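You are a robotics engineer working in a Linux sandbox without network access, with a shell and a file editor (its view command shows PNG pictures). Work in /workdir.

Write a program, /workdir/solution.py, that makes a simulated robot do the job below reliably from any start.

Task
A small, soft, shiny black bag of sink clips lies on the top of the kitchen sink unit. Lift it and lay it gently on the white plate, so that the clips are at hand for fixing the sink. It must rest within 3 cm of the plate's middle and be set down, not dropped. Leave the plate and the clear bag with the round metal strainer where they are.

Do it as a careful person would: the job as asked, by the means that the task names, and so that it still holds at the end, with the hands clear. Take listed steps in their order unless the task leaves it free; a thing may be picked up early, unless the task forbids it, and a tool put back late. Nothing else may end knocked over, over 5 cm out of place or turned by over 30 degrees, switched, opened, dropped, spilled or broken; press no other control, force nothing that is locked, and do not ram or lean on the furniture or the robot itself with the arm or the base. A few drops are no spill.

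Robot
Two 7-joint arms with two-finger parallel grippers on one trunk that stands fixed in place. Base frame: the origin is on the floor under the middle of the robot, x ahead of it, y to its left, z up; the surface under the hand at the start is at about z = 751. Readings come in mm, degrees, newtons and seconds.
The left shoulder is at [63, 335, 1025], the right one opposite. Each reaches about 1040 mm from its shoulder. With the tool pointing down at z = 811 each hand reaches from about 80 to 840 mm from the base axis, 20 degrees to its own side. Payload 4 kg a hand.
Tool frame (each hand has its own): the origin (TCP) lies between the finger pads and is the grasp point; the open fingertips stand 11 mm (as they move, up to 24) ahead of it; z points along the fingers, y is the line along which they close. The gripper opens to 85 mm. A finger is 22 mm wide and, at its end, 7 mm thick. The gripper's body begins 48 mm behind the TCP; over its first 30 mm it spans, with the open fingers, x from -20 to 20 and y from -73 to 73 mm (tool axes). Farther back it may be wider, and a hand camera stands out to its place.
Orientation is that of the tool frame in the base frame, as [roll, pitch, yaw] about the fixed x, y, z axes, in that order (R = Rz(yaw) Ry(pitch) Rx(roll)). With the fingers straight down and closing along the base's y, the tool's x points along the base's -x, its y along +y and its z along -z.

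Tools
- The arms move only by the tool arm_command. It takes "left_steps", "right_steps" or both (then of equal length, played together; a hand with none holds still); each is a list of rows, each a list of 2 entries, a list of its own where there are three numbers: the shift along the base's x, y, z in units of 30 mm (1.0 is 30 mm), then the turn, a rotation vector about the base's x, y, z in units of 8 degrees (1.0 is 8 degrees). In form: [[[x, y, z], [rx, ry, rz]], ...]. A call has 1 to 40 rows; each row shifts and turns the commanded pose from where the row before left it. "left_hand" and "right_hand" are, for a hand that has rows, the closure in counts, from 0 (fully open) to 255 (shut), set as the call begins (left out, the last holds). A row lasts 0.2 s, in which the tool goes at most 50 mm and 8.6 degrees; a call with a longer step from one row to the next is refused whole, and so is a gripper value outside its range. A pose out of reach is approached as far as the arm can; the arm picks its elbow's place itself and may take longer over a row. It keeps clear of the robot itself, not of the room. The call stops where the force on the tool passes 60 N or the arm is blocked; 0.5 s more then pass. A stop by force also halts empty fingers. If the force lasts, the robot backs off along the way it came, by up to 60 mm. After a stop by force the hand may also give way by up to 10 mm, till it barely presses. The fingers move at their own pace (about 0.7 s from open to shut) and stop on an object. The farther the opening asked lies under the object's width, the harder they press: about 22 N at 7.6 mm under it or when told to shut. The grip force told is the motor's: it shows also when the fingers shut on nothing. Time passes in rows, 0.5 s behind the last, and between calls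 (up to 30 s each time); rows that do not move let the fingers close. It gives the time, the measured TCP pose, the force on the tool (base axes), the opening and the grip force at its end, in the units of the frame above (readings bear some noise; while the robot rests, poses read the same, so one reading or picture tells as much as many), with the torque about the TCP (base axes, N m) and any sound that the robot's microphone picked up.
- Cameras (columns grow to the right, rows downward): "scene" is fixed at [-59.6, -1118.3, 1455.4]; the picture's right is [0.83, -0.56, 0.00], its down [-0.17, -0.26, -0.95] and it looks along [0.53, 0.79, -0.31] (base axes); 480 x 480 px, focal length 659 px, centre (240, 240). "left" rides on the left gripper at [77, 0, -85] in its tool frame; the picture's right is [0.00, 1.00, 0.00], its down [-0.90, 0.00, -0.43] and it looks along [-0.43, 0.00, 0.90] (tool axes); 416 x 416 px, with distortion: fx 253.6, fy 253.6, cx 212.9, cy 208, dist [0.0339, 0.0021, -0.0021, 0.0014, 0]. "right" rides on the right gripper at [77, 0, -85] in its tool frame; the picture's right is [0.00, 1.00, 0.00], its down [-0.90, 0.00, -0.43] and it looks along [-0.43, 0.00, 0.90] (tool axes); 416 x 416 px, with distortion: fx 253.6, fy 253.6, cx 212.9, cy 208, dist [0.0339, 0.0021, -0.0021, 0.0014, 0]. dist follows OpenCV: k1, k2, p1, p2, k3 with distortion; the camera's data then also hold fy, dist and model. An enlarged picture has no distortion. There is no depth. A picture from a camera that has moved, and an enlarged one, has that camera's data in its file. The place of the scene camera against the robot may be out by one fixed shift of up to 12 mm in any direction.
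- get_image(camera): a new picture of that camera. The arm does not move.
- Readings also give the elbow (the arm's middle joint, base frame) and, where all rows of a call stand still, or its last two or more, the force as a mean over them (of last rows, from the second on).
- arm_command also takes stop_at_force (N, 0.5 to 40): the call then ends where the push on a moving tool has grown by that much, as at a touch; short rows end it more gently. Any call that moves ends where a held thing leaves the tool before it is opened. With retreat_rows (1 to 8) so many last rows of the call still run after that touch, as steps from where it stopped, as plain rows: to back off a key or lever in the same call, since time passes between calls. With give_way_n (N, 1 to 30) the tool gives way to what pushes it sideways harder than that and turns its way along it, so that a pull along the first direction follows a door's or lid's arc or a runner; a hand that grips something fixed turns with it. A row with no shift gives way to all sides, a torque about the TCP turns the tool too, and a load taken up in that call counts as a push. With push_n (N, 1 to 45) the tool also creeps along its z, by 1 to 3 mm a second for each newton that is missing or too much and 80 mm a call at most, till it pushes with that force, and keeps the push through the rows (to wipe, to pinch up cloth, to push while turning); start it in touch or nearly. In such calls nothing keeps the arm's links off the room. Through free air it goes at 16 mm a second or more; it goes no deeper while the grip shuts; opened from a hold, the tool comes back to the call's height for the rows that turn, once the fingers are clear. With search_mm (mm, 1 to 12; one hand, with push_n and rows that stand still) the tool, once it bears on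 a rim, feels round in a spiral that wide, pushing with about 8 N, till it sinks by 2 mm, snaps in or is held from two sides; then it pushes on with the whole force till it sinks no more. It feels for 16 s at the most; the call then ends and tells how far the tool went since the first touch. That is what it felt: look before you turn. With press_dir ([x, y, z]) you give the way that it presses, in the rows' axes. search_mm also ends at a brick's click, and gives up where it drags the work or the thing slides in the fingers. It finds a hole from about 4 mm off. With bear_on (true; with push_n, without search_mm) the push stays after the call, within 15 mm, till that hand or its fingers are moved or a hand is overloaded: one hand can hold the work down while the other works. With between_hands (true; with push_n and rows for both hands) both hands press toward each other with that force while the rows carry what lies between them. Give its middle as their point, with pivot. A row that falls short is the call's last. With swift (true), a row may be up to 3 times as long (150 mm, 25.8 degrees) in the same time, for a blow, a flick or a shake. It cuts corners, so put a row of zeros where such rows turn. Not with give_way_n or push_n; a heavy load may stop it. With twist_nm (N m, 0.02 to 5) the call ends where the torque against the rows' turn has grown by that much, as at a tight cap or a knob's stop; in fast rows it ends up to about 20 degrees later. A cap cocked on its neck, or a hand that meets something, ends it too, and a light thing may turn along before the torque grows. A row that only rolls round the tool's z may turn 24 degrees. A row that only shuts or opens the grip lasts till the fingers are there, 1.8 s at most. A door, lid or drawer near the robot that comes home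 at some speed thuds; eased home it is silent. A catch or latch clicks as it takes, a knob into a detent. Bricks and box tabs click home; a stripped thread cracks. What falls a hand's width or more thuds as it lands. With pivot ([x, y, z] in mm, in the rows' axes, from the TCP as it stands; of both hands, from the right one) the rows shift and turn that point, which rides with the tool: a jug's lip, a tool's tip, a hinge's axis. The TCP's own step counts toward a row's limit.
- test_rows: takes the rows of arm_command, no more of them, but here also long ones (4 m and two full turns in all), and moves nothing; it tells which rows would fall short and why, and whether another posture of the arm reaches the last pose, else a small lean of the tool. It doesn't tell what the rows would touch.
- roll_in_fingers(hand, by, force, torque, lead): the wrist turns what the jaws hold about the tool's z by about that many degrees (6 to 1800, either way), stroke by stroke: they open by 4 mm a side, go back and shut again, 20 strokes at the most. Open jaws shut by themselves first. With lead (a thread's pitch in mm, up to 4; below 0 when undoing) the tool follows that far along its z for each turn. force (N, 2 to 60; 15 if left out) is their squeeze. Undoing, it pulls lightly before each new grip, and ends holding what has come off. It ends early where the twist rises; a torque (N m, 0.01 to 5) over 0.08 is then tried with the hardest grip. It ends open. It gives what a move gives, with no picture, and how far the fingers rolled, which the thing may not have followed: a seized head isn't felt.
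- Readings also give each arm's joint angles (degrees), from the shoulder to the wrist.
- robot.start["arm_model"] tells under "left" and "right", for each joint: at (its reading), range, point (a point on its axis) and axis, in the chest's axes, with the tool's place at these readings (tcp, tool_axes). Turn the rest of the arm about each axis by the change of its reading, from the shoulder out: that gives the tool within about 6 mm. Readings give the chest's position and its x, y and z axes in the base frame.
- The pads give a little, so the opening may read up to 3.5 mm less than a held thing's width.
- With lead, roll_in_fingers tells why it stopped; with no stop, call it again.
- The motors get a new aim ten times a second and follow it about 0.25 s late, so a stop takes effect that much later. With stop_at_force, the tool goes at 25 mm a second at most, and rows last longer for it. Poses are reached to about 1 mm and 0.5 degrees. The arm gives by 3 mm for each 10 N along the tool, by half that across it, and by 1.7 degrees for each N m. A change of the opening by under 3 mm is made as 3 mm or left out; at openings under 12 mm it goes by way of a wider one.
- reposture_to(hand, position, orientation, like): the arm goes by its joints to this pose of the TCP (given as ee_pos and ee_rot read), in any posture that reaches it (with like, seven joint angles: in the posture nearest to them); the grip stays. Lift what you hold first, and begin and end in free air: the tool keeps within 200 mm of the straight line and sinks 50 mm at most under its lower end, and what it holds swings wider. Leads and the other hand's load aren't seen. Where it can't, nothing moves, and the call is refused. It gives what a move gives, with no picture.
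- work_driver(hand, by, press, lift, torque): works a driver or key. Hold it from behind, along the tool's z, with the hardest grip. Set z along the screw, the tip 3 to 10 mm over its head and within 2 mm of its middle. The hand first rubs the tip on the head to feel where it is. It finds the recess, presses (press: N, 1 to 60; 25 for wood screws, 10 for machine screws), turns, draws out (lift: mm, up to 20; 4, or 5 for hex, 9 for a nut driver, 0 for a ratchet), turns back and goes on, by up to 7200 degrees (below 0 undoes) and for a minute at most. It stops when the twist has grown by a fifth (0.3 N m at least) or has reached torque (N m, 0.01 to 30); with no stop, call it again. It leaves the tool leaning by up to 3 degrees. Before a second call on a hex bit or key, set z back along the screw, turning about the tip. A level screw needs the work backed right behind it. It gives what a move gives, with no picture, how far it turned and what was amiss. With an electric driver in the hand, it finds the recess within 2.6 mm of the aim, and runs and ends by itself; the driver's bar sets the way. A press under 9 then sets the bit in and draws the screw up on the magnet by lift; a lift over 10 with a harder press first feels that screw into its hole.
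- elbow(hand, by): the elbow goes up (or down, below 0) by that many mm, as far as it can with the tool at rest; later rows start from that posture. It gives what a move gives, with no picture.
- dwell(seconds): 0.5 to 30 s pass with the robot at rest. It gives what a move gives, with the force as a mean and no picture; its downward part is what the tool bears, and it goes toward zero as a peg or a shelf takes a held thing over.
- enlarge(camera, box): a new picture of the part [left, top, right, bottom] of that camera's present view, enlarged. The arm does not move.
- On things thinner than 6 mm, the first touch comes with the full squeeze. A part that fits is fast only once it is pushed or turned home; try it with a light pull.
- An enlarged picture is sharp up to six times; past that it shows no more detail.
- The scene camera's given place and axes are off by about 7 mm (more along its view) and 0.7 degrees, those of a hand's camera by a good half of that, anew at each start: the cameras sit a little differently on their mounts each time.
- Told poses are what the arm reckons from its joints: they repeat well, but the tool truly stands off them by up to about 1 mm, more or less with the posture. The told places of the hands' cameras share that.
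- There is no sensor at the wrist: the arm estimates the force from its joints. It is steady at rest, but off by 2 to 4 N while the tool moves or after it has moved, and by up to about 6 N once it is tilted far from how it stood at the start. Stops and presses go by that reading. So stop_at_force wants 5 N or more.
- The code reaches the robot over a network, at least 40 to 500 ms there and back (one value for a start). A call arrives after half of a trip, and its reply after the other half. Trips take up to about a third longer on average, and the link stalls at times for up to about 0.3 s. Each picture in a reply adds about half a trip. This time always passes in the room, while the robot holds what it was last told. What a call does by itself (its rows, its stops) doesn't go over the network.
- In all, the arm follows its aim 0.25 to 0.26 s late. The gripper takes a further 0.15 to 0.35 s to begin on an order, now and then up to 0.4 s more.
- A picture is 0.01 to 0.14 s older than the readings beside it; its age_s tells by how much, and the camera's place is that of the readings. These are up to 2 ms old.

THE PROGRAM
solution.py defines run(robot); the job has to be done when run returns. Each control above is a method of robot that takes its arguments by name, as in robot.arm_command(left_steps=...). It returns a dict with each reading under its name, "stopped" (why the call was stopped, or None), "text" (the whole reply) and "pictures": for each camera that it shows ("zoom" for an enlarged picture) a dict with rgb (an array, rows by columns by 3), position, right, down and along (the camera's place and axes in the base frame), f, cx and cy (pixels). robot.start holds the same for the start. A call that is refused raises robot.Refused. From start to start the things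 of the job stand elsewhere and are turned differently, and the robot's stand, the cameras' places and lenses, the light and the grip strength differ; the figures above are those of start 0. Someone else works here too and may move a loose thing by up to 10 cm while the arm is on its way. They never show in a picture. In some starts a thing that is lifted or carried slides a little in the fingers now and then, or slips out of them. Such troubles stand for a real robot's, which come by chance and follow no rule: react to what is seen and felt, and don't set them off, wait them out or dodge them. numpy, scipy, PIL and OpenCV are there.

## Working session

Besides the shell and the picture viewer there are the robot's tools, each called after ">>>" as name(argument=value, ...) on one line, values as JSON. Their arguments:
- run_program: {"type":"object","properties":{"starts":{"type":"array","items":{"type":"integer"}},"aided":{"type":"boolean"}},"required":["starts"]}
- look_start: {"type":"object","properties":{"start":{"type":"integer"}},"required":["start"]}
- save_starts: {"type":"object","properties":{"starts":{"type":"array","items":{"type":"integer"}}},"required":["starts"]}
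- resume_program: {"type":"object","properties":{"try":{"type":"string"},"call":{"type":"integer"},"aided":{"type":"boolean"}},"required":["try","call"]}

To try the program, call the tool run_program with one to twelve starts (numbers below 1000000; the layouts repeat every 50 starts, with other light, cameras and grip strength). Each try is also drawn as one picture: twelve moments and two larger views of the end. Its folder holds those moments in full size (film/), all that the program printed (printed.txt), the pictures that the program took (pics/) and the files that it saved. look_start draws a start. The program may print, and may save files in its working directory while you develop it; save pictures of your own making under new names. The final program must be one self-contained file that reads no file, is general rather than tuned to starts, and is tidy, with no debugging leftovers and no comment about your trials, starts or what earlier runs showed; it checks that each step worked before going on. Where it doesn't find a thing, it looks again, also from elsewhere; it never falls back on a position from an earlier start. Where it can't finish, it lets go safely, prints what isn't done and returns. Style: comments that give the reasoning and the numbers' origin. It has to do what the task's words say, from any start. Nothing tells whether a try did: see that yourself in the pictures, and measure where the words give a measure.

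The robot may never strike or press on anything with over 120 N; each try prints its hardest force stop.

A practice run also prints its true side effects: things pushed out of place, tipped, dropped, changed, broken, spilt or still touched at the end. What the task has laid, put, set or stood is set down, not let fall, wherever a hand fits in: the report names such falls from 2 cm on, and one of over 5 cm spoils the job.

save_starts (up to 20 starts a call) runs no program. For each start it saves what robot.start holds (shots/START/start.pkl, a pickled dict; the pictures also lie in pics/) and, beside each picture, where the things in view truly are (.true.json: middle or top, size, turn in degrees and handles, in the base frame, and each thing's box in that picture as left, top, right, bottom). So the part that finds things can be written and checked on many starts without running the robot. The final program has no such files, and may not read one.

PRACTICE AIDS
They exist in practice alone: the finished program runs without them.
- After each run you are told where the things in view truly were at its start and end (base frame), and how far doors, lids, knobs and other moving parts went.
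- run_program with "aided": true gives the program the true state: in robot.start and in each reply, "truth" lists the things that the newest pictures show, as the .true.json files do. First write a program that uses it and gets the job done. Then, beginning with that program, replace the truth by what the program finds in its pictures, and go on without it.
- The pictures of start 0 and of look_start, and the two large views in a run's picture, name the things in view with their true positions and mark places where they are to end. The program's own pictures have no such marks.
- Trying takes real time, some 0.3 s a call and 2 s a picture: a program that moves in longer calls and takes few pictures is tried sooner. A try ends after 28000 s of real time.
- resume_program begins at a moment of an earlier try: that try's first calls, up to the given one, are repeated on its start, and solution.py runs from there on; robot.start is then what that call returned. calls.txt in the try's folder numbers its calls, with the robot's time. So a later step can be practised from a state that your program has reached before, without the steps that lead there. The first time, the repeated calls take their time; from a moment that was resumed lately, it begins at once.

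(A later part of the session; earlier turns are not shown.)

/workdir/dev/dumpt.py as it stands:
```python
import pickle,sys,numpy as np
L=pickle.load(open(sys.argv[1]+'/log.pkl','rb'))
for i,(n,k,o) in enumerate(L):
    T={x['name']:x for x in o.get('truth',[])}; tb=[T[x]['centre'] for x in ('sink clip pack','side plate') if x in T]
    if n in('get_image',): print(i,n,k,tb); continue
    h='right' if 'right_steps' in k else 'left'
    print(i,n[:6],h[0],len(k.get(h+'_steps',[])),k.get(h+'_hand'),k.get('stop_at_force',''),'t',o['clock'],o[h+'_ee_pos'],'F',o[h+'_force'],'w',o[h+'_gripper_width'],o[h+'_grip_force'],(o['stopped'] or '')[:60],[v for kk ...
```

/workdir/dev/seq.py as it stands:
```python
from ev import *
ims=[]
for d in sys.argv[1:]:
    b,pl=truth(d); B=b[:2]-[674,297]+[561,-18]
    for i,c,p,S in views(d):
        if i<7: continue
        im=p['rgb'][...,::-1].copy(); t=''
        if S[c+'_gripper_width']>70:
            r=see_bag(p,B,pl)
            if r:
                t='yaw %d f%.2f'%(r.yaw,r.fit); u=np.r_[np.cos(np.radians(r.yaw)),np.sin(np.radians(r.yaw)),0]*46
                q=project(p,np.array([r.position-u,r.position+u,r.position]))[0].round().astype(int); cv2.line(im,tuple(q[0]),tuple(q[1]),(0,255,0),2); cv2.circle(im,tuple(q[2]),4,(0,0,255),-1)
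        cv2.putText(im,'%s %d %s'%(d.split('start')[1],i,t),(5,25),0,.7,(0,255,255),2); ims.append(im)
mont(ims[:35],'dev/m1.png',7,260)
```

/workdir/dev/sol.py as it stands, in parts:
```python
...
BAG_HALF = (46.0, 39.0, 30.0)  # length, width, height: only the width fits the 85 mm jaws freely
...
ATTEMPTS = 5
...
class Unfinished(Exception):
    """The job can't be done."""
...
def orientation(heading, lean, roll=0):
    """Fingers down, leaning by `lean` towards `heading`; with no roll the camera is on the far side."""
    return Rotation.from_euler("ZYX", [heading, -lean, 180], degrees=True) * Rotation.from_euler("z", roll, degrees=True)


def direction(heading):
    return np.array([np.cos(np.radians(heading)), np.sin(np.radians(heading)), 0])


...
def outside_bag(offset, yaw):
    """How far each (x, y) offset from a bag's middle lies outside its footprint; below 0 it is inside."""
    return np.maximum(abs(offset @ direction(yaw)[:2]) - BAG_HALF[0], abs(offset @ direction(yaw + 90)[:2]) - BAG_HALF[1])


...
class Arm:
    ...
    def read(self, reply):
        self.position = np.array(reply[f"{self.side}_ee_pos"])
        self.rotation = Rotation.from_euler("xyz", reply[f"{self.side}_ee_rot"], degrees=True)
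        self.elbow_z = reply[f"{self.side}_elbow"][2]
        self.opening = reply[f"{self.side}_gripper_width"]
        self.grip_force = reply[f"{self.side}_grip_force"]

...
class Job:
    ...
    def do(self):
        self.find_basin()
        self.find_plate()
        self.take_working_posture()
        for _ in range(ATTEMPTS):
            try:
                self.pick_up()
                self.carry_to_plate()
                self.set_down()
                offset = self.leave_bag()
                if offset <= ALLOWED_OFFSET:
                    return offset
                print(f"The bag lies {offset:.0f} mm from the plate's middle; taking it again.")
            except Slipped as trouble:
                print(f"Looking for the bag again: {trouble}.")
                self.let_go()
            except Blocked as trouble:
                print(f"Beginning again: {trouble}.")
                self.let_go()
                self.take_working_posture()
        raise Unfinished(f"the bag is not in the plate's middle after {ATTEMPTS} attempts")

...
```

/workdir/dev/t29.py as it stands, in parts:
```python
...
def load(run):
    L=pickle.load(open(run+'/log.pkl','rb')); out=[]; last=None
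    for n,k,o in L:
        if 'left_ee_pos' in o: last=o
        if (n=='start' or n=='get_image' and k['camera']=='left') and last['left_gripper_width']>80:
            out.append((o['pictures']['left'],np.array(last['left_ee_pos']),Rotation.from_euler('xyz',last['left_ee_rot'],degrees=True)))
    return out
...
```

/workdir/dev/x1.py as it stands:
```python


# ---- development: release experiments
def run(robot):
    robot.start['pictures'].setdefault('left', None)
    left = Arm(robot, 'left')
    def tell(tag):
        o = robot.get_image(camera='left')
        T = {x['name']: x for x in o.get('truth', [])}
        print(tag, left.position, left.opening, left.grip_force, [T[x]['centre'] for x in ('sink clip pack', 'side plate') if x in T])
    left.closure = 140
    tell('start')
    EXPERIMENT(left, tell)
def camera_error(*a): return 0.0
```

```bash
cd /workdir && python dev/dumpt.py runs/048_start1617 | cut -c1-220 | sed -n '1,3p;14,70p'; echo; python dev/dumpt.py runs/048_start1661 | cut -c1-220 | sed -n 14,90p;  python dev/seq.py runs/048_start1617 runs/048_start1661
```

```text
0 start l 0 None  t 0.0 [411.9, 204.7, 1133.2] F [0.0, 0.0, 0.0] w 85.0 0.0   [[674.0, 297.0, 947.0], [415.0, -337.0, 927.0]]
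1 arm_co r 7 0  t 3.8 [300.6, -357.6, 1179.9] F [0.1, 0.1, 1.3] w 85.0 0.0   [[674.0, 297.0, 947.0], [415.0, -337.0, 927.0]]
2 get_image {'camera': 'right'} [[674.0, 297.0, 947.0], [415.0, -337.0, 927.0]]
13 arm_co l 6 140  t 32.3 [673.1, 299.3, 1010.9] F [1.7, 2.8, -2.8] w 39.9 12.3   [[678.0, 300.0, 1002.0], [415.0, -337.0, 927.0]]
14 arm_co l 20 140  t 37.1 [466.3, -142.7, 1011.2] F [0.6, 1.4, -2.8] w 39.9 11.8   [[470.0, -146.0, 1002.0], [415.0, -337.0, 927.0]]
15 arm_co l 2 0  t 38.8 [444.9, -187.0, 1010.7] F [0.6, 2.1, 0.5] w 85.0 0.1   [[432.0, -198.0, 790.0], [415.0, -337.0, 927.0]]
16 arm_co l 3 0  t 40.1 [445.0, -186.9, 1010.8] F [0.5, 2.2, 0.4] w 85.0 0.0   [[431.0, -197.0, 790.0], [415.0, -337.0, 927.0]]
17 arm_co l 4 140  t 42.5 [445.0, -186.9, 1010.8] F [0.5, 2.2, 0.5] w 38.1 0.0   [[431.0, -197.0, 790.0], [415.0, -337.0, 927.0]]
18 arm_co l 5 175  t 44.6 [445.0, -186.9, 1010.8] F [0.6, 2.1, 0.5] w 27.3 0.1   [[431.0, -197.0, 790.0], [415.0, -337.0, 927.0]]
19 arm_co l 5 210  t 46.8 [445.0, -186.9, 1010.8] F [0.6, 2.2, 0.5] w 15.0 0.0   [[431.0, -197.0, 790.0], [415.0, -337.0, 927.0]]
20 arm_co l 5 0  t 49.5 [445.0, -186.9, 1010.8] F [0.5, 2.2, 0.5] w 85.0 0.0   [[431.0, -197.0, 790.0], [415.0, -337.0, 927.0]]
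21 arm_co l 3 0  t 50.9 [445.2, -186.5, 1042.4] F [-0.2, 1.5, -2.5] w 85.0 0.1   [[431.0, -197.0, 790.0], [415.0, -337.0, 927.0]]
22 get_image {'camera': 'left'} [[431.0, -197.0, 790.0], [415.0, -337.0, 927.0]]
23 arm_co l 5 0  t 53.6 [427.7, -347.4, 1046.7] F [-0.7, 0.1, -1.5] w 85.0 0.0   [[431.0, -197.0, 790.0], [415.0, -337.0, 927.0]]
24 get_image {'camera': 'left'} [[431.0, -197.0, 790.0], [415.0, -337.0, 927.0]]
25 arm_co l 5 0  t 56.5 [627.7, -347.5, 1047.6] F [1.1, 0.8, -1.6] w 85.0 0.1   [[431.0, -197.0, 790.0], [415.0, -337.0, 927.0]]
26 get_image {'camera': 'left'} [[431.0, -197.0, 790.0], [415.0, -337.0, 927.0]]
27 arm_co l 6 0  t 59.2 [617.2, -127.1, 1047.7] F [0.0, 0.7, 1.3] w 85.0 0.1   [[431.0, -197.0, 790.0], [415.0, -337.0, 927.0]]
28 get_image {'camera': 'left'} [[431.0, -197.0, 790.0], [415.0, -337.0, 927.0]]
29 arm_co l 5 0  t 61.8 [617.5, 52.3, 1048.1] F [0.7, 0.2, -0.5] w 85.0 0.0   [[431.0, -197.0, 790.0], [415.0, -337.0, 927.0]]
30 get_image {'camera': 'left'} [[431.0, -197.0, 790.0], [415.0, -337.0, 927.0]]
31 arm_co l 5 0  t 64.3 [467.2, -18.1, 1047.4] F [0.7, 0.3, -0.2] w 85.0 0.0   [[431.0, -197.0, 790.0], [415.0, -337.0, 927.0]]
32 get_image {'camera': 'left'} [[431.0, -197.0, 790.0], [415.0, -337.0, 927.0]]
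33 arm_co l 8 0  t 67.1 [467.8, 272.0, 1047.6] F [0.4, 1.1, -0.4] w 85.0 0.0   [[431.0, -197.0, 790.0], [415.0, -337.0, 927.0]]
34 get_image {'camera': 'left'} [[431.0, -197.0, 790.0], [415.0, -337.0, 927.0]]
35 elbow l 0 None  t 69.5 [468.0, 272.0, 1047.4] F [0.5, 1.7, -0.3] w 85.0 0.1   [[431.0, -197.0, 790.0], [415.0, -337.0, 927.0]]
36 arm_co l 5 0  t 71.3 [668.2, 272.2, 1047.5] F [1.0, 1.0, -1.1] w 85.0 0.1   [[431.0, -197.0, 790.0], [415.0, -337.0, 927.0]]
37 get_image {'camera': 'left'} [[431.0, -197.0, 790.0], [415.0, -337.0, 927.0]]
38 arm_co l 14 0  t 76.0 [433.6, -201.8, 1012.5] F [1.0, 1.1, -1.0] w 85.0 0.0   [[431.0, -197.0, 790.0], [415.0, -337.0, 927.0]]
39 arm_co l 28 0 15 t 82.3 [433.8, -201.4, 875.7] F [-0.1, -0.1, 0.6] w 85.0 0.1   [[431.0, -197.0, 790.0], [396.0, -361.0, 927.0]]
40 get_image {'camera': 'left'} [[431.0, -197.0, 790.0], [396.0, -361.0, 927.0]]
41 arm_co l 9 0 15 t 85.5 [432.2, -200.7, 832.8] F [0.6, -0.1, -0.4] w 85.0 0.0   [[425.0, -196.0, 790.0], [396.0, -361.0, 927.0]]
42 arm_co l 11 0 10 t 88.5 [432.1, -201.6, 778.0] F [-1.5, 0.6, 2.6] w 85.0 0.3   [[429.0, -175.0, 778.0], [396.0, -361.0, 927.0]]
43 arm_co l 5 140  t 90.2 [432.4, -201.7, 788.1] F [2.4, -0.3, -2.2] w 37.4 0.2   [[434.0, -161.0, 777.0], [396.0, -361.0, 927.0]]
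44 arm_co l 5 175  t 92.4 [432.2, -201.6, 788.2] F [2.2, -0.4, -1.4] w 25.2 1.3   [[432.0, -161.0, 777.0], [396.0, -361.0, 927.0]]
45 arm_co l 5 210  t 94.6 [432.3, -201.3, 788.0] F [2.3, 0.4, 0.6] w 13.6 2.6   [[432.0, -160.0, 777.0], [396.0, -361.0, 927.0]]
46 arm_co l 5 0  t 97.3 [431.8, -201.0, 787.4] F [-0.1, -0.5, 0.2] w 84.7 0.1   [[435.0, -155.0, 778.0], [396.0, -361.0, 927.0]]
47 arm_co l 17 0  t 101.6 [432.0, -201.0, 1041.2] F [0.7, -0.2, -1.8] w 84.7 0.1   [[436.0, -155.0, 778.0], [396.0, -361.0, 927.0]]
48 get_image {'camera': 'left'} [[436.0, -155.0, 778.0], [396.0, -361.0, 927.0]]
49 arm_co l 5 0  t 104.3 [437.8, -154.6, 1011.7] F [0.7, 0.1, -0.2] w 84.7 0.0   [[436.0, -155.0, 778.0], [396.0, -361.0, 927.0]]
50 arm_co l 28 0 15 t 110.7 [438.0, -155.0, 873.7] F [1.3, 2.3, 0.8] w 84.7 0.0   [[436.0, -155.0, 778.0], [396.0, -361.0, 927.0]]
51 get_image {'camera': 'left'} [[436.0, -155.0, 778.0], [396.0, -361.0, 927.0]]
52 arm_co l 9 0 15 t 113.8 [439.5, -151.8, 831.6] F [0.6, 0.5, -0.2] w 84.7 0.1   [[436.0, -155.0, 778.0], [396.0, -361.0, 927.0]]
53 arm_co l 11 0 10 t 116.8 [439.2, -151.9, 776.7] F [1.3, 0.4, -0.1] w 84.7 0.1   [[438.0, -154.0, 777.0], [396.0, -361.0, 927.0]]
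54 arm_co l 5 140  t 119.0 [440.4, -152.5, 791.4] F [0.5, -0.6, 5.1] w 44.1 14.6   [[443.0, -158.0, 784.0], [396.0, -361.0, 927.0]]
55 arm_co l 23 140  t 124.4 [438.8, -151.6, 1009.8] F [1.4, 0.8, -4.9] w 40.2 11.7   [[442.0, -157.0, 1000.0], [396.0, -361.0, 927.0]]
56 arm_co l 7 140  t 126.6 [392.4, -298.9, 1009.1] F [0.6, 1.7, -2.7] w 40.2 11.3   [[396.0, -306.0, 1000.0], [396.0, -361.0, 927.0]]
57 get_image {'camera': 'left'} [[396.0, -306.0, 1001.0], [396.0, -361.0, 927.0]]
58 arm_co l 2 140  t 128.2 [378.2, -322.8, 1009.2] F [1.2, 1.7, -2.7] w 40.2 11.1   [[382.0, -330.0, 1001.0], [396.0, -361.0, 927.0]]
59 get_image {'camera': 'left'} [[382.0, -329.0, 1001.0], [396.0, -361.0, 927.0]]
60 arm_co l 2 140  t 130.0 [397.7, -362.9, 1010.1] F [1.4, 0.0, -2.4] w 40.2 11.4   [[402.0, -370.0, 1002.0], [396.0, -361.0, 927.0]]
61 arm_co l 15 140 5 t 133.6 [397.7, -363.4, 965.3] F [-0.1, 2.3, 1.7] w 40.9 12.1 stopped in row 14 (left hand): the force on the tool changed  [[401.0, -370.0, 958.0], [396.0, -361.0, 927.0]]
62 arm_co l 5 0  t 136.0 [397.1, -363.4, 959.8] F [1.1, 1.6, 0.1] w 85.0 0.2   [[401.0, -371.0, 950.0], [396.0, -361.0, 927.0]]
63 arm_co l 9 0  t 138.5 [397.2, -362.6, 1045.8] F [0.4, 0.2, -1.9] w 85.0 0.1   [[400.0, -371.0, 950.0], [396.0, -361.0, 927.0]]
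64 get_image {'camera': 'left'} [[400.0, -371.0, 950.0], [396.0, -361.0, 927.0]]
65 arm_co l 4 0  t 141.0 [370.6, -309.1, 1045.9] F [1.7, -0.3, -0.6] w 85.0 0.0   [[400.0, -371.0, 950.0], [396.0, -361.0, 927.0]]
66 get_image {'camera': 'left'} [[400.0, -371.0, 950.0], [396.0, -361.0, 927.0]]
67 arm_co l 3 0  t 143.9 [327.6, -218.9, 1074.4] F [0.7, 0.2, -1.4] w 85.0 0.0   [[400.0, -371.0, 950.0], [396.0, -361.0, 927.0]]

13 arm_co l 6 140  t 34.1 [621.7, 350.3, 1011.6] F [1.1, 0.3, -2.9] w 40.7 10.7   [[628.0, 350.0, 1003.0], [328.0, -288.0, 927.0]]
14 arm_co l 19 140  t 38.9 [407.9, -68.0, 1011.7] F [0.9, -0.2, -1.4] w 40.7 11.1   [[412.0, -72.0, 1002.0], [328.0, -288.0, 927.0]]
15 arm_co l 2 0  t 40.8 [384.6, -111.6, 1011.1] F [1.1, 0.2, 0.3] w 85.1 0.0   [[363.0, -126.0, 778.0], [328.0, -288.0, 927.0]]
16 arm_co l 3 0  t 42.4 [384.7, -111.6, 1011.2] F [1.0, 0.1, 0.3] w 85.1 0.1   [[363.0, -126.0, 778.0], [328.0, -288.0, 927.0]]
17 arm_co l 4 140  t 44.9 [384.7, -111.6, 1011.2] F [1.0, 0.0, 0.4] w 38.4 0.0   [[363.0, -126.0, 778.0], [328.0, -288.0, 927.0]]
18 arm_co l 5 175  t 47.2 [384.7, -111.6, 1011.2] F [1.0, 0.2, 0.4] w 26.2 0.1   [[363.0, -126.0, 778.0], [328.0, -288.0, 927.0]]
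19 arm_co l 5 210  t 49.6 [384.7, -111.5, 1011.2] F [1.1, 0.2, 0.4] w 14.4 0.1   [[363.0, -126.0, 778.0], [328.0, -288.0, 927.0]]
20 arm_co l 5 0  t 52.6 [384.7, -111.5, 1011.2] F [1.1, 0.1, 0.3] w 85.1 0.1   [[363.0, -126.0, 778.0], [328.0, -288.0, 927.0]]
21 arm_co l 3 0  t 54.2 [384.8, -111.3, 1042.9] F [0.4, 0.4, -1.4] w 85.1 0.1   [[363.0, -126.0, 778.0], [328.0, -288.0, 927.0]]
22 get_image {'camera': 'left'} [[363.0, -126.0, 778.0], [328.0, -288.0, 927.0]]
23 arm_co l 4 0  t 57.2 [426.1, 30.5, 1047.7] F [1.1, -0.2, 0.1] w 85.1 0.0   [[363.0, -126.0, 778.0], [328.0, -288.0, 927.0]]
24 get_image {'camera': 'left'} [[363.0, -126.0, 778.0], [328.0, -288.0, 927.0]]
25 elbow l 0 None  t 60.1 [425.9, 30.3, 1047.6] F [0.9, -0.1, 0.2] w 85.1 0.0   [[363.0, -126.0, 778.0], [328.0, -288.0, 927.0]]
26 arm_co l 5 0  t 62.0 [576.0, 100.2, 1047.2] F [0.3, -0.3, -0.7] w 85.1 0.1   [[363.0, -126.0, 778.0], [328.0, -288.0, 927.0]]
27 get_image {'camera': 'left'} [[363.0, -126.0, 778.0], [328.0, -288.0, 927.0]]
28 arm_co l 5 0  t 65.0 [575.6, -80.3, 1046.4] F [0.4, 0.5, -0.1] w 85.1 0.1   [[363.0, -126.0, 778.0], [328.0, -288.0, 927.0]]
29 get_image {'camera': 'left'} [[363.0, -126.0, 778.0], [328.0, -288.0, 927.0]]
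30 arm_co l 6 0  t 68.5 [586.3, -300.0, 1046.9] F [1.0, -0.4, 0.6] w 85.1 0.0   [[363.0, -126.0, 778.0], [328.0, -288.0, 927.0]]
31 get_image {'camera': 'left'} [[363.0, -126.0, 778.0], [328.0, -288.0, 927.0]]
32 arm_co l 5 0  t 71.6 [386.4, -298.9, 1047.7] F [0.0, -0.2, -0.9] w 85.1 0.0   [[363.0, -126.0, 778.0], [328.0, -288.0, 927.0]]
33 get_image {'camera': 'left'} [[363.0, -126.0, 778.0], [328.0, -288.0, 927.0]]
34 arm_co l 16 0  t 76.9 [425.9, 321.2, 1047.6] F [-0.4, -0.3, -1.1] w 85.1 0.1   [[363.0, -126.0, 778.0], [328.0, -288.0, 927.0]]
35 get_image {'camera': 'left'} [[363.0, -126.0, 778.0], [328.0, -288.0, 927.0]]
36 elbow l 0 None  t 80.1 [426.0, 320.7, 1047.8] F [0.8, -0.7, -1.2] w 85.1 0.1   [[363.0, -126.0, 778.0], [328.0, -288.0, 927.0]]
37 arm_co l 5 0  t 82.2 [626.1, 321.4, 1047.6] F [0.0, 0.3, -1.2] w 85.1 0.1   [[363.0, -126.0, 778.0], [328.0, -288.0, 927.0]]
38 get_image {'camera': 'left'} [[363.0, -126.0, 778.0], [328.0, -288.0, 927.0]]
39 arm_co l 14 0  t 88.1 [378.9, -135.4, 1011.9] F [0.4, -0.2, 0.8] w 85.1 0.1   [[363.0, -126.0, 778.0], [328.0, -288.0, 927.0]]
40 arm_co l 28 0 15 t 95.5 [378.3, -136.1, 875.2] F [1.1, 0.2, 2.0] w 85.1 0.1   [[363.0, -126.0, 778.0], [328.0, -288.0, 927.0]]
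41 get_image {'camera': 'left'} [[363.0, -126.0, 778.0], [328.0, -288.0, 927.0]]
42 get_image {'camera': 'left'} [[363.0, -126.0, 778.0], [328.0, -288.0, 927.0]]
43 arm_co l 4 0  t 99.6 [378.4, -135.7, 1010.6] F [1.3, 0.3, 0.8] w 85.1 0.0   [[363.0, -126.0, 778.0], [328.0, -288.0, 927.0]]
44 arm_co l 5 0  t 102.9 [385.7, -300.1, 1045.6] F [-0.1, 0.8, 0.3] w 85.1 0.1   [[363.0, -126.0, 778.0], [328.0, -288.0, 927.0]]
45 get_image {'camera': 'left'} [[363.0, -126.0, 778.0], [328.0, -288.0, 927.0]]
46 arm_co l 5 0  t 106.0 [586.0, -299.3, 1045.8] F [-0.5, -0.4, 0.7] w 85.1 0.0   [[363.0, -126.0, 778.0], [328.0, -288.0, 927.0]]
47 get_image {'camera': 'left'} [[363.0, -126.0, 778.0], [328.0, -288.0, 927.0]]
48 arm_co l 6 0  t 109.3 [575.4, -79.2, 1045.9] F [1.6, 0.1, -0.8] w 85.1 0.0   [[363.0, -126.0, 778.0], [328.0, -288.0, 927.0]]
49 get_image {'camera': 'left'} [[363.0, -126.0, 778.0], [328.0, -288.0, 927.0]]
50 arm_co l 5 0  t 113.2 [575.6, 99.5, 1045.9] F [-0.3, 0.7, 0.3] w 85.1 0.0   [[363.0, -126.0, 778.0], [328.0, -288.0, 927.0]]
51 get_image {'camera': 'left'} [[363.0, -126.0, 778.0], [328.0, -288.0, 927.0]]
52 arm_co l 5 0  t 116.8 [426.1, 30.2, 1046.6] F [0.5, 0.1, -1.0] w 85.1 0.0   [[363.0, -126.0, 778.0], [328.0, -288.0, 927.0]]
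53 get_image {'camera': 'left'} [[363.0, -126.0, 778.0], [328.0, -288.0, 927.0]]
54 elbow l 0 None  t 119.3 [426.3, 30.2, 1046.7] F [0.1, -0.1, -0.7] w 85.1 0.0   [[363.0, -126.0, 778.0], [328.0, -288.0, 927.0]]
55 arm_co l 8 0  t 122.0 [425.8, 320.6, 1046.5] F [0.6, -1.4, -0.8] w 85.1 0.1   [[363.0, -126.0, 778.0], [328.0, -288.0, 927.0]]
56 get_image {'camera': 'left'} [[363.0, -126.0, 778.0], [328.0, -288.0, 927.0]]
57 arm_co l 5 0  t 125.5 [626.5, 319.9, 1046.4] F [-0.2, 0.2, 0.2] w 85.1 0.1   [[363.0, -126.0, 778.0], [328.0, -288.0, 927.0]]
58 get_image {'camera': 'left'} [[363.0, -126.0, 778.0], [328.0, -288.0, 927.0]]
59 arm_co l 14 0  t 130.6 [379.4, -136.7, 1011.2] F [0.8, -0.5, 0.8] w 85.1 0.1   [[363.0, -126.0, 778.0], [328.0, -288.0, 927.0]]
60 arm_co l 28 0 15 t 137.3 [379.5, -136.2, 874.3] F [0.0, -0.2, 2.2] w 85.1 0.1   [[363.0, -126.0, 778.0], [328.0, -288.0, 927.0]]
61 get_image {'camera': 'left'} [[363.0, -126.0, 778.0], [328.0, -288.0, 927.0]]
62 arm_co l 4 0  t 142.0 [379.2, -135.9, 1009.7] F [0.5, -0.3, 0.3] w 85.1 0.0   [[363.0, -126.0, 778.0], [328.0, -288.0, 927.0]]
63 arm_co l 19 0  t 146.9 [379.0, -107.5, 1009.4] F [-0.4, -0.6, 0.3] w 85.1 0.0   [[363.0, -126.0, 778.0], [328.0, -288.0, 927.0]]
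64 arm_co l 28 0 15 t 154.2 [379.2, -108.3, 873.5] F [-0.9, -1.2, 0.0] w 85.1 0.0   [[363.0, -126.0, 778.0], [328.0, -288.0, 927.0]]
65 arm_co l 9 0 15 t 157.0 [379.1, -108.0, 830.8] F [-0.9, -0.4, 0.0] w 85.1 0.0   [[363.0, -126.0, 778.0], [328.0, -288.0, 927.0]]
66 arm_co l 11 0 10 t 160.2 [379.3, -108.1, 775.7] F [0.1, -1.6, 1.2] w 85.1 0.1   [[359.0, -118.0, 779.0], [328.0, -288.0, 927.0]]
67 arm_co l 5 140  t 162.1 [379.2, -108.0, 787.3] F [-0.6, -1.1, 3.2] w 41.4 10.6   [[363.0, -121.0, 783.0], [328.0, -288.0, 927.0]]
68 arm_co l 23 140  t 167.8 [379.7, -107.4, 1009.0] F [-0.8, -1.8, -1.6] w 40.7 8.0   [[364.0, -121.0, 999.0], [328.0, -288.0, 927.0]]
69 arm_co l 16 140  t 172.3 [318.9, -243.9, 1008.6] F [0.2, -0.1, -1.2] w 40.3 6.7   [[316.0, -239.0, 984.0], [328.0, -288.0, 927.0]]
70 get_image {'camera': 'left'} [[315.0, -239.0, 984.0], [328.0, -288.0, 927.0]]
71 arm_co l 2 140  t 174.5 [330.4, -287.3, 1008.4] F [-0.1, 0.0, -1.1] w 40.3 6.0   [[327.0, -283.0, 983.0], [328.0, -288.0, 927.0]]
72 arm_co l 15 140 5 t 177.5 [331.2, -287.5, 980.1] F [0.5, -0.8, 2.1] w 40.3 6.5 stopped in row 10 (left hand): the force on the tool changed  [[328.0, -282.0, 958.0], [328.0, -288.0, 927.0]]
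73 arm_co l 8 140 7 t 179.6 [331.0, -288.3, 975.5] F [-0.4, -2.0, 3.6] w 40.7 7.4 stopped in row 6 (left hand): the force on the tool changed   [[328.0, -283.0, 955.0], [328.0, -288.0, 927.0]]
74 arm_co l 5 0  t 182.7 [330.9, -287.3, 967.7] F [0.2, 0.1, -0.4] w 85.1 0.1   [[328.0, -282.0, 948.0], [328.0, -288.0, 927.0]]
75 arm_co l 8 0  t 185.3 [330.7, -286.6, 1043.6] F [-0.4, 0.6, -0.8] w 85.1 0.1   [[328.0, -282.0, 948.0], [328.0, -288.0, 927.0]]
76 get_image {'camera': 'left'} [[328.0, -282.0, 948.0], [328.0, -288.0, 927.0]]
77 arm_co l 4 0  t 188.3 [307.1, -231.3, 1043.5] F [0.9, -0.5, -0.5] w 85.1 0.0   [[328.0, -282.0, 948.0], [328.0, -288.0, 927.0]]
78 get_image {'camera': 'left'} [[328.0, -282.0, 948.0], [328.0, -288.0, 927.0]]
79 arm_co l 3 0  t 191.5 [267.2, -137.7, 1069.6] F [1.3, -0.1, -1.1] w 85.1 0.2   [[328.0, -282.0, 948.0], [328.0, -288.0, 927.0]]
```

View /workdir/dev/m1.png

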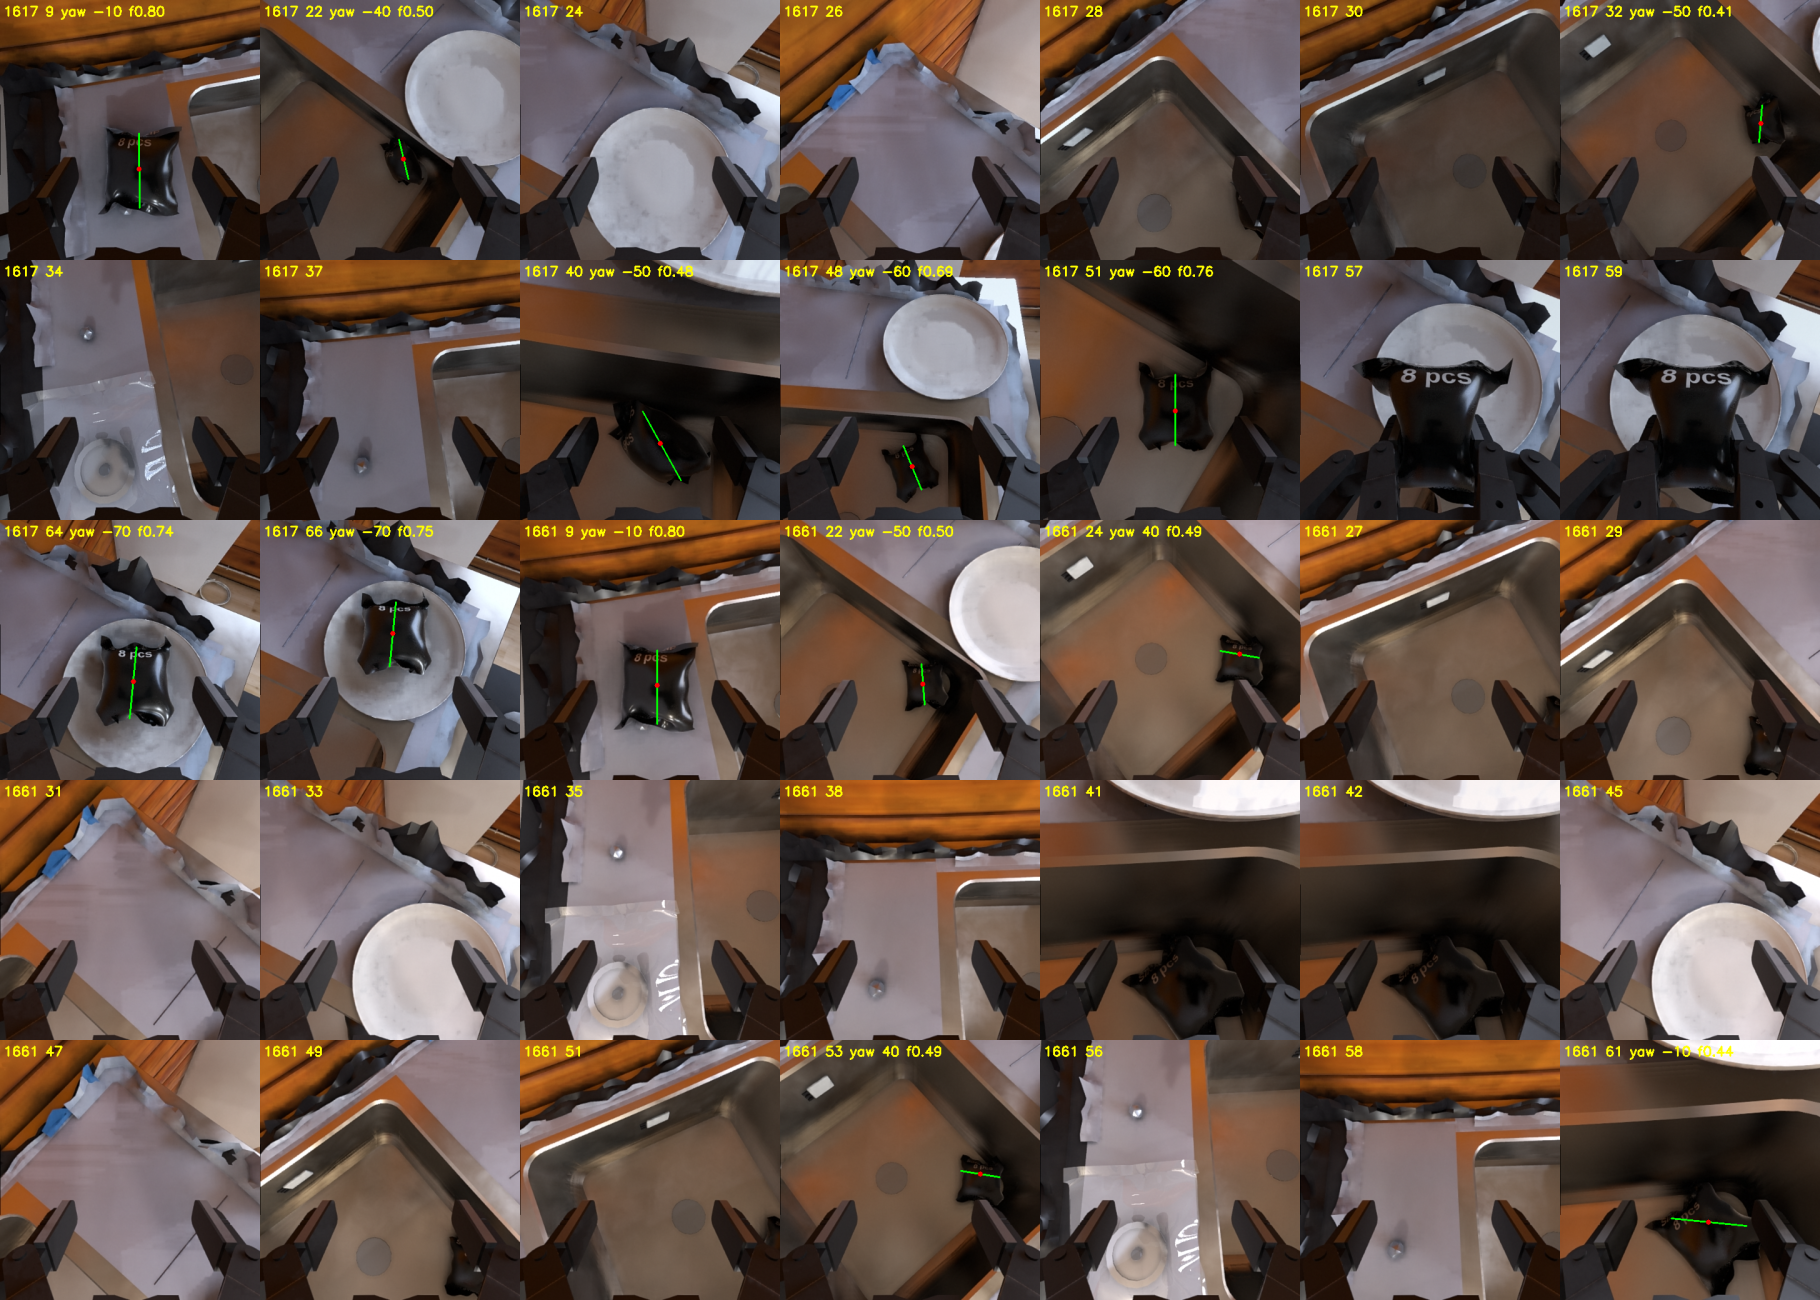

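```bash
cd /workdir && python - <<'EOF'
import pickle
L=pickle.load(open('runs/048_start1617/log.pkl','rb'))
for i in (38,39): print(L[i][2]['left_ee_rot'],L[i][2]['left_elbow'],L[i][2]['text'][:600])
EOF
(cat dev/sol.py dev/x1.py; cat <<'EOF'
def EXPERIMENT(left, tell):
    left.closure = 0
    for z in range(1000, 870, -10):
        o = left.robot.arm_command(left_steps=[[[0,0,-5/30],[0,0,0]]]*2, stop_at_force=15)
        print(o['left_ee_pos'], o['left_force'], o['stopped'], [(x['centre'], x.get('tilt')) for x in o['truth'] if x['name']=='side plate'])
        if z in (950, 930): left.robot.get_image(camera='scene'); left.robot.get_image(camera='left')
EOF
) > solution.py
```

```text
[-179.7, -45.2, -80.1] [121.1, 90.1, 1366.0] clock: 76.0
left_ee_pos: [433.6, -201.8, 1012.5]
left_ee_rot: [-179.7, -45.2, -80.1]
left_force: [1.0, 1.1, -1.0]
left_moment: [-0.44, 0.24, -0.1]
left_gripper_width: 85.0
left_grip_force: 0.0
left_joint angles: [77.7, 35.2, 54.6, 96.2, -82.5, 55.5, 92.4]
left_elbow: [121.1, 90.1, 1366.0]
right_ee_pos: [270.5, -548.8, 1190.3]
right_ee_rot: [-180.0, -0.2, 150.2]
right_force: [-0.2, -1.6, 1.9]
right_moment: [0.37, 0.28, -0.12]
right_gripper_width: 85.0
right_grip_force: 0.0
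right_joint angles: [57.5, -23.9, 68.2, 82.2, 23.0, 106.0, 165.7]
right_elbow: [-20.9, -473.9, 1412.0]
left joints allow a 
[-179.7, -45.2, -80.0] [162.2, 32.7, 1305.0] clock: 82.3
left_ee_pos: [433.8, -201.4, 875.7]
left_ee_rot: [-179.7, -45.2, -80.0]
left_force: [-0.1, -0.1, 0.6]
left_moment: [-0.1, 0.03, 0.04]
left_gripper_width: 85.0
left_grip_force: 0.1
left_joint angles: [72.4, 47.7, 46.4, 104.4, -104.3, 53.8, 115.6]
left_elbow: [162.2, 32.7, 1305.0]
right_ee_pos: [270.4, -548.8, 1190.3]
right_ee_rot: [-180.0, -0.2, 150.2]
right_force: [-0.3, -1.7, 1.8]
right_moment: [0.41, 0.26, -0.12]
right_gripper_width: 85.0
right_grip_force: 0.0
right_joint angles: [57.5, -23.9, 68.2, 82.2, 23.0, 106.0, 165.7]
right_elbow: [-20.9, -475.2, 1411.7]
left joints allow 
```

>>> resume_program(try="048_start1617", call=38, aided=true)

```text
start 1617: the program ran to its end; ended at 93 s after 18 calls; force stops 0; side effects: none; picture: runs/049_start1617/film.png
truly, at the start (base frame, mm): sink clip pack middle [674.0, 297.0, 947.0]; side plate middle [415.0, -337.0, 927.0], turned -147.0 degrees; strainer kit bag middle [420.0, 320.0, 935.0]; bagged sink strainer middle [420.0, 320.0, 928.0], turned -90.0 degrees
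truly, at the end (base frame, mm): sink clip pack middle [431.0, -197.0, 790.0]; side plate middle [396.0, -361.0, 927.0], turned -147.0 degrees
start [ 433.5 -201.9 1012.6] 85.0 0.0 [[431.0, -197.0, 790.0], [415.0, -337.0, 927.0]]
[433.8, -201.1, 1002.0] [1.0, -0.2, 1.0] None [([415.0, -337.0, 927.0], 0)]
[433.8, -201.3, 992.3] [0.4, 0.2, 1.7] None [([415.0, -337.0, 927.0], 0)]
[433.8, -201.0, 982.0] [0.1, 0.5, 2.0] None [([396.0, -361.0, 927.0], 0)]
[434.7, -201.4, 972.0] [1.1, -1.7, 0.0] None [([396.0, -361.0, 927.0], 0)]
[434.3, -201.0, 962.1] [0.7, -0.7, 0.0] None [([396.0, -361.0, 927.0], 0)]
[434.2, -200.9, 952.2] [-0.8, -0.6, 2.2] None [([396.0, -361.0, 927.0], 0)]
[433.7, -201.3, 942.4] [-0.6, -0.5, -0.2] None [([396.0, -361.0, 927.0], 0)]
[434.3, -201.2, 931.9] [0.1, 1.8, 0.0] None [([396.0, -361.0, 927.0], 0)]
[434.2, -201.3, 922.4] [-1.6, 1.1, 1.0] None [([396.0, -361.0, 927.0], 0)]
[434.0, -200.9, 912.2] [0.6, 0.0, -1.0] None [([396.0, -361.0, 927.0], 0)]
[433.7, -201.5, 902.4] [1.8, -0.3, -0.6] None [([396.0, -361.0, 927.0], 0)]
[433.8, -201.2, 892.1] [0.7, -0.6, 0.1] None [([396.0, -361.0, 927.0], 0)]
[434.0, -201.4, 881.9] [0.7, 1.5, 0.1] None [([396.0, -361.0, 927.0], 0)]
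```

```bash
cd /workdir && awk 'length>120{print FILENAME": "FNR": "length}' dev/sol.py; python -m pyflakes dev/sol.py 2>&1 | head; for n in $(grep -oE '^[A-Z_]+( |,)' dev/sol.py | tr -d ' ,') SURE_FIT; do echo -n "$n:$(grep -c "\b$n\b" dev/sol.py) "; done; echo; grep -nE "^\s*def " dev/sol.py | sed -E 's/.*def ([a-z_]+).*/\1/' | while read f; do echo -n "$f:$(grep -c "\b$f\b" dev/sol.py) "; done; echo; sed -n '/^    def set_down/,$p' dev/sol.py
```

```text
dev/sol.py: 98: 121
dev/sol.py: 302: 122
python3.13: No module named pyflakes
WORKTOP_Z:9 BASIN_FLOOR_Z:5 BASIN_HALF:4 BASIN_CORNER:2 STEEL_RIM_HALF:2 BACK_WALL_X:2 LEFT_WALL_Y:2 CABINET_FRONT_X:2 CABINET_UNDERSIDE_Z:2 PLAIN_X:2 PLAIN_Y:2 PLATE_RADIUS:6 PLATE_RIM_Z:3 PLATE_FLOOR_Z:5 BAG_HALF:6 SHOULDER:3 WRIST_BEHIND_TCP:2 WRIST_REACH:2 LEAST_LEAN:2 HAND_BOXES:2 HELD_BAG_BOXES:2 GROUND_MARGIN:2 MARGIN:5 AIM_LEFT:2 BAG_HANG:4 CARRY_Z:12 LOOK_HEIGHT:4 LOOK_Z:4 CLOSURES:3 HOLDING_FORCE:3 LEAST_FIT:2 ALLOWED_OFFSET:2 ATTEMPTS:3 SURE_FIT:2 
__init__:5 corners:6 orientation:8 direction:7 bearing:7 in_reach:3 lean_for:3 pointing_at:3 all_clear:2 plan_grasp:2 cost:2 project:4 camera_error:3 unhidden:3 __init__:5 seen_at:4 disc:3 outline:5 fit_outline:3 see_basin:3 see_plate:4 outside_bag:4 bag_filter:2 fit_bag:3 best_of:4 recentred:2 see_bag:3 off_basin:5 __init__:5 read:6 look:9 try_move:12 move:16 reposture:2 tuck_elbow:2 is_at:3 at_height:8 set_fingers:5 holds:5 __init__:5 do:2 find_basin:2 find_plate:2 take_working_posture:3 travel:3 look_for_bag:4 search_bag:3 hover_over_bag:2 pick_up:2 carry:3 carry_before_plate:3 find_plate_again:2 carry_to_plate:2 set_down:2 leave_bag:2 see_offset:3 let_go:4 draw_back:2 run:1 
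    def set_down(self):
        """Lower the bag till the plate bears it, and open the fingers."""
        left = self.left
        touch_z = PLATE_FLOOR_Z + BAG_HANG
        # 5 N is the least force that the arm can tell from its own error.  That error may end the
        # move early, so a stop well above the plate is tried again with a firmer touch.
        for force in (5, 7, 9):
            left.try_move(left.at_height(touch_z - 15), step=4, stop_at_force=force)
            if not left.holds():
                raise Slipped("it slid out before it was set down")
            if left.position[2] < touch_z + 12:
                break
        left.set_fingers(0, rise=-4)  # the bag flattens as it is let go, and the hand follows it

    def leave_bag(self):
        """Rise, make sure that the bag has stayed behind, and tell its distance from the plate's middle.

        A bag that is caught on a finger follows the hand's 60 mm step between two looks.  It is then
        lowered again and wiped off on the plate.
        """
        left = self.left
        low, high = left.aim[0], left.at_height(LOOK_Z)
        for _ in range(3):
            left.move(high, step=10)
            first = self.see_offset()
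            left.move(left.aim[0] - 60 * direction(bearing(self.plate)), step=15)
            second = self.see_offset()
            if np.linalg.norm(second - first) < 25:
                return np.linalg.norm(first + second) / 2
            left.move(high, step=10)
            for side in (0, -25, 25, -25, 25, 0):  # that far the fingers stay over the plate's flat middle
                left.try_move(low + left.rotation.apply([0, side, 0]), step=5, stop_at_force=10)
        raise Unfinished("it is caught on a finger")

    def see_offset(self):
        """From the plate's middle to the bag's.  One picture gives both, so its errors cancel."""
        for shift in ([0, 0, 0], [-30, 30, 20]):
            if any(shift):
                self.left.move(self.left.position + shift)
            picture = self.left.look()
            plate = see_plate(picture, self.plate)
            bag = see_bag(picture, self.basin, self.plate)
            if plate is not None and bag:
                self.plate = plate
                return bag.position[:2] - plate
        raise Slipped("it is not seen with the plate")

    def let_go(self):
        """Put a bag that is still held back where it came from; leave the hand open and raised."""
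        left = self.left
        if left.holds():
            position, rotation = self.grasp
            left.try_move(left.at_height(CARRY_Z), step=10)
            left.try_move(np.array([*position[:2], CARRY_Z]), rotation, step=25)
            # Down till it touches, which is also safe where the way back was cut short.
            left.try_move(left.at_height(BASIN_FLOOR_Z + BAG_HANG), step=6, stop_at_force=8)
        if left.closure:
            left.set_fingers(0)
        if left.position[2] < CARRY_Z + 30:
            left.try_move(left.at_height(CARRY_Z + 30), step=15)

    def draw_back(self):
        """Take the hand 100 mm back towards the shoulder and a little up, clear of everything."""
        self.left.try_move(self.left.position - 100 * direction(bearing(self.left.position)) + [0, 0, 30])


def run(robot):
    job = Job(robot)
    try:
        offset = job.do()
    except (Unfinished, Blocked, robot.Refused) as trouble:
        job.let_go()
        print(f"Not done: the bag is not laid on the plate, because {trouble}.")
    else:
        job.draw_back()
        print(f"Done: the bag lies {offset:.0f} mm from the plate's middle.")
```

```bash
cd /workdir && python - <<'EOF'
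s=open('dev/sol.py').read()
def rep(a,b):
    global s
    assert s.count(a)==1,a
    s=s.replace(a,b)
rep('''    return Rotation.from_euler("ZYX", [heading, -lean, 180], degrees=True) * Rotation.from_euler("z", roll, degrees=True)
''','''    leaning = Rotation.from_euler("ZYX", [heading, -lean, 180], degrees=True)
    return leaning * Rotation.from_euler("z", roll, degrees=True)
''')
rep('''    return np.maximum(abs(offset @ direction(yaw)[:2]) - BAG_HALF[0], abs(offset @ direction(yaw + 90)[:2]) - BAG_HALF[1])
''','''    along, across = offset @ direction(yaw)[:2], offset @ direction(yaw + 90)[:2]
    return np.maximum(abs(along) - BAG_HALF[0], abs(across) - BAG_HALF[1])
''')
rep('''# that far the fingers stay over the plate's flat middle''','''# no farther, so that the bag stays on the plate''')
rep('''raise Unfinished(f"the bag is not in the plate's middle after {ATTEMPTS} attempts")''','''raise Unfinished(f"{ATTEMPTS} attempts failed")''')
rep('''Not done: the bag is not laid on the plate, because''','''Not done: the bag does not rest in the plate's middle, because''')
rep('''            if np.linalg.norm(second - first) < 25:
''','''            if np.linalg.norm(second - first) < 25:  # a bag at rest is seen in the same place to 10 mm
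''')
open('dev/sol.py','w').write(s)
EOF
awk 'length>120{print FILENAME": "FNR": "length}' dev/sol.py; cp dev/sol.py dev/sol_v6.py; cp dev/sol.py solution.py; python -c "import solution"; rm -rf __pycache__
```

```text
(no output)
```

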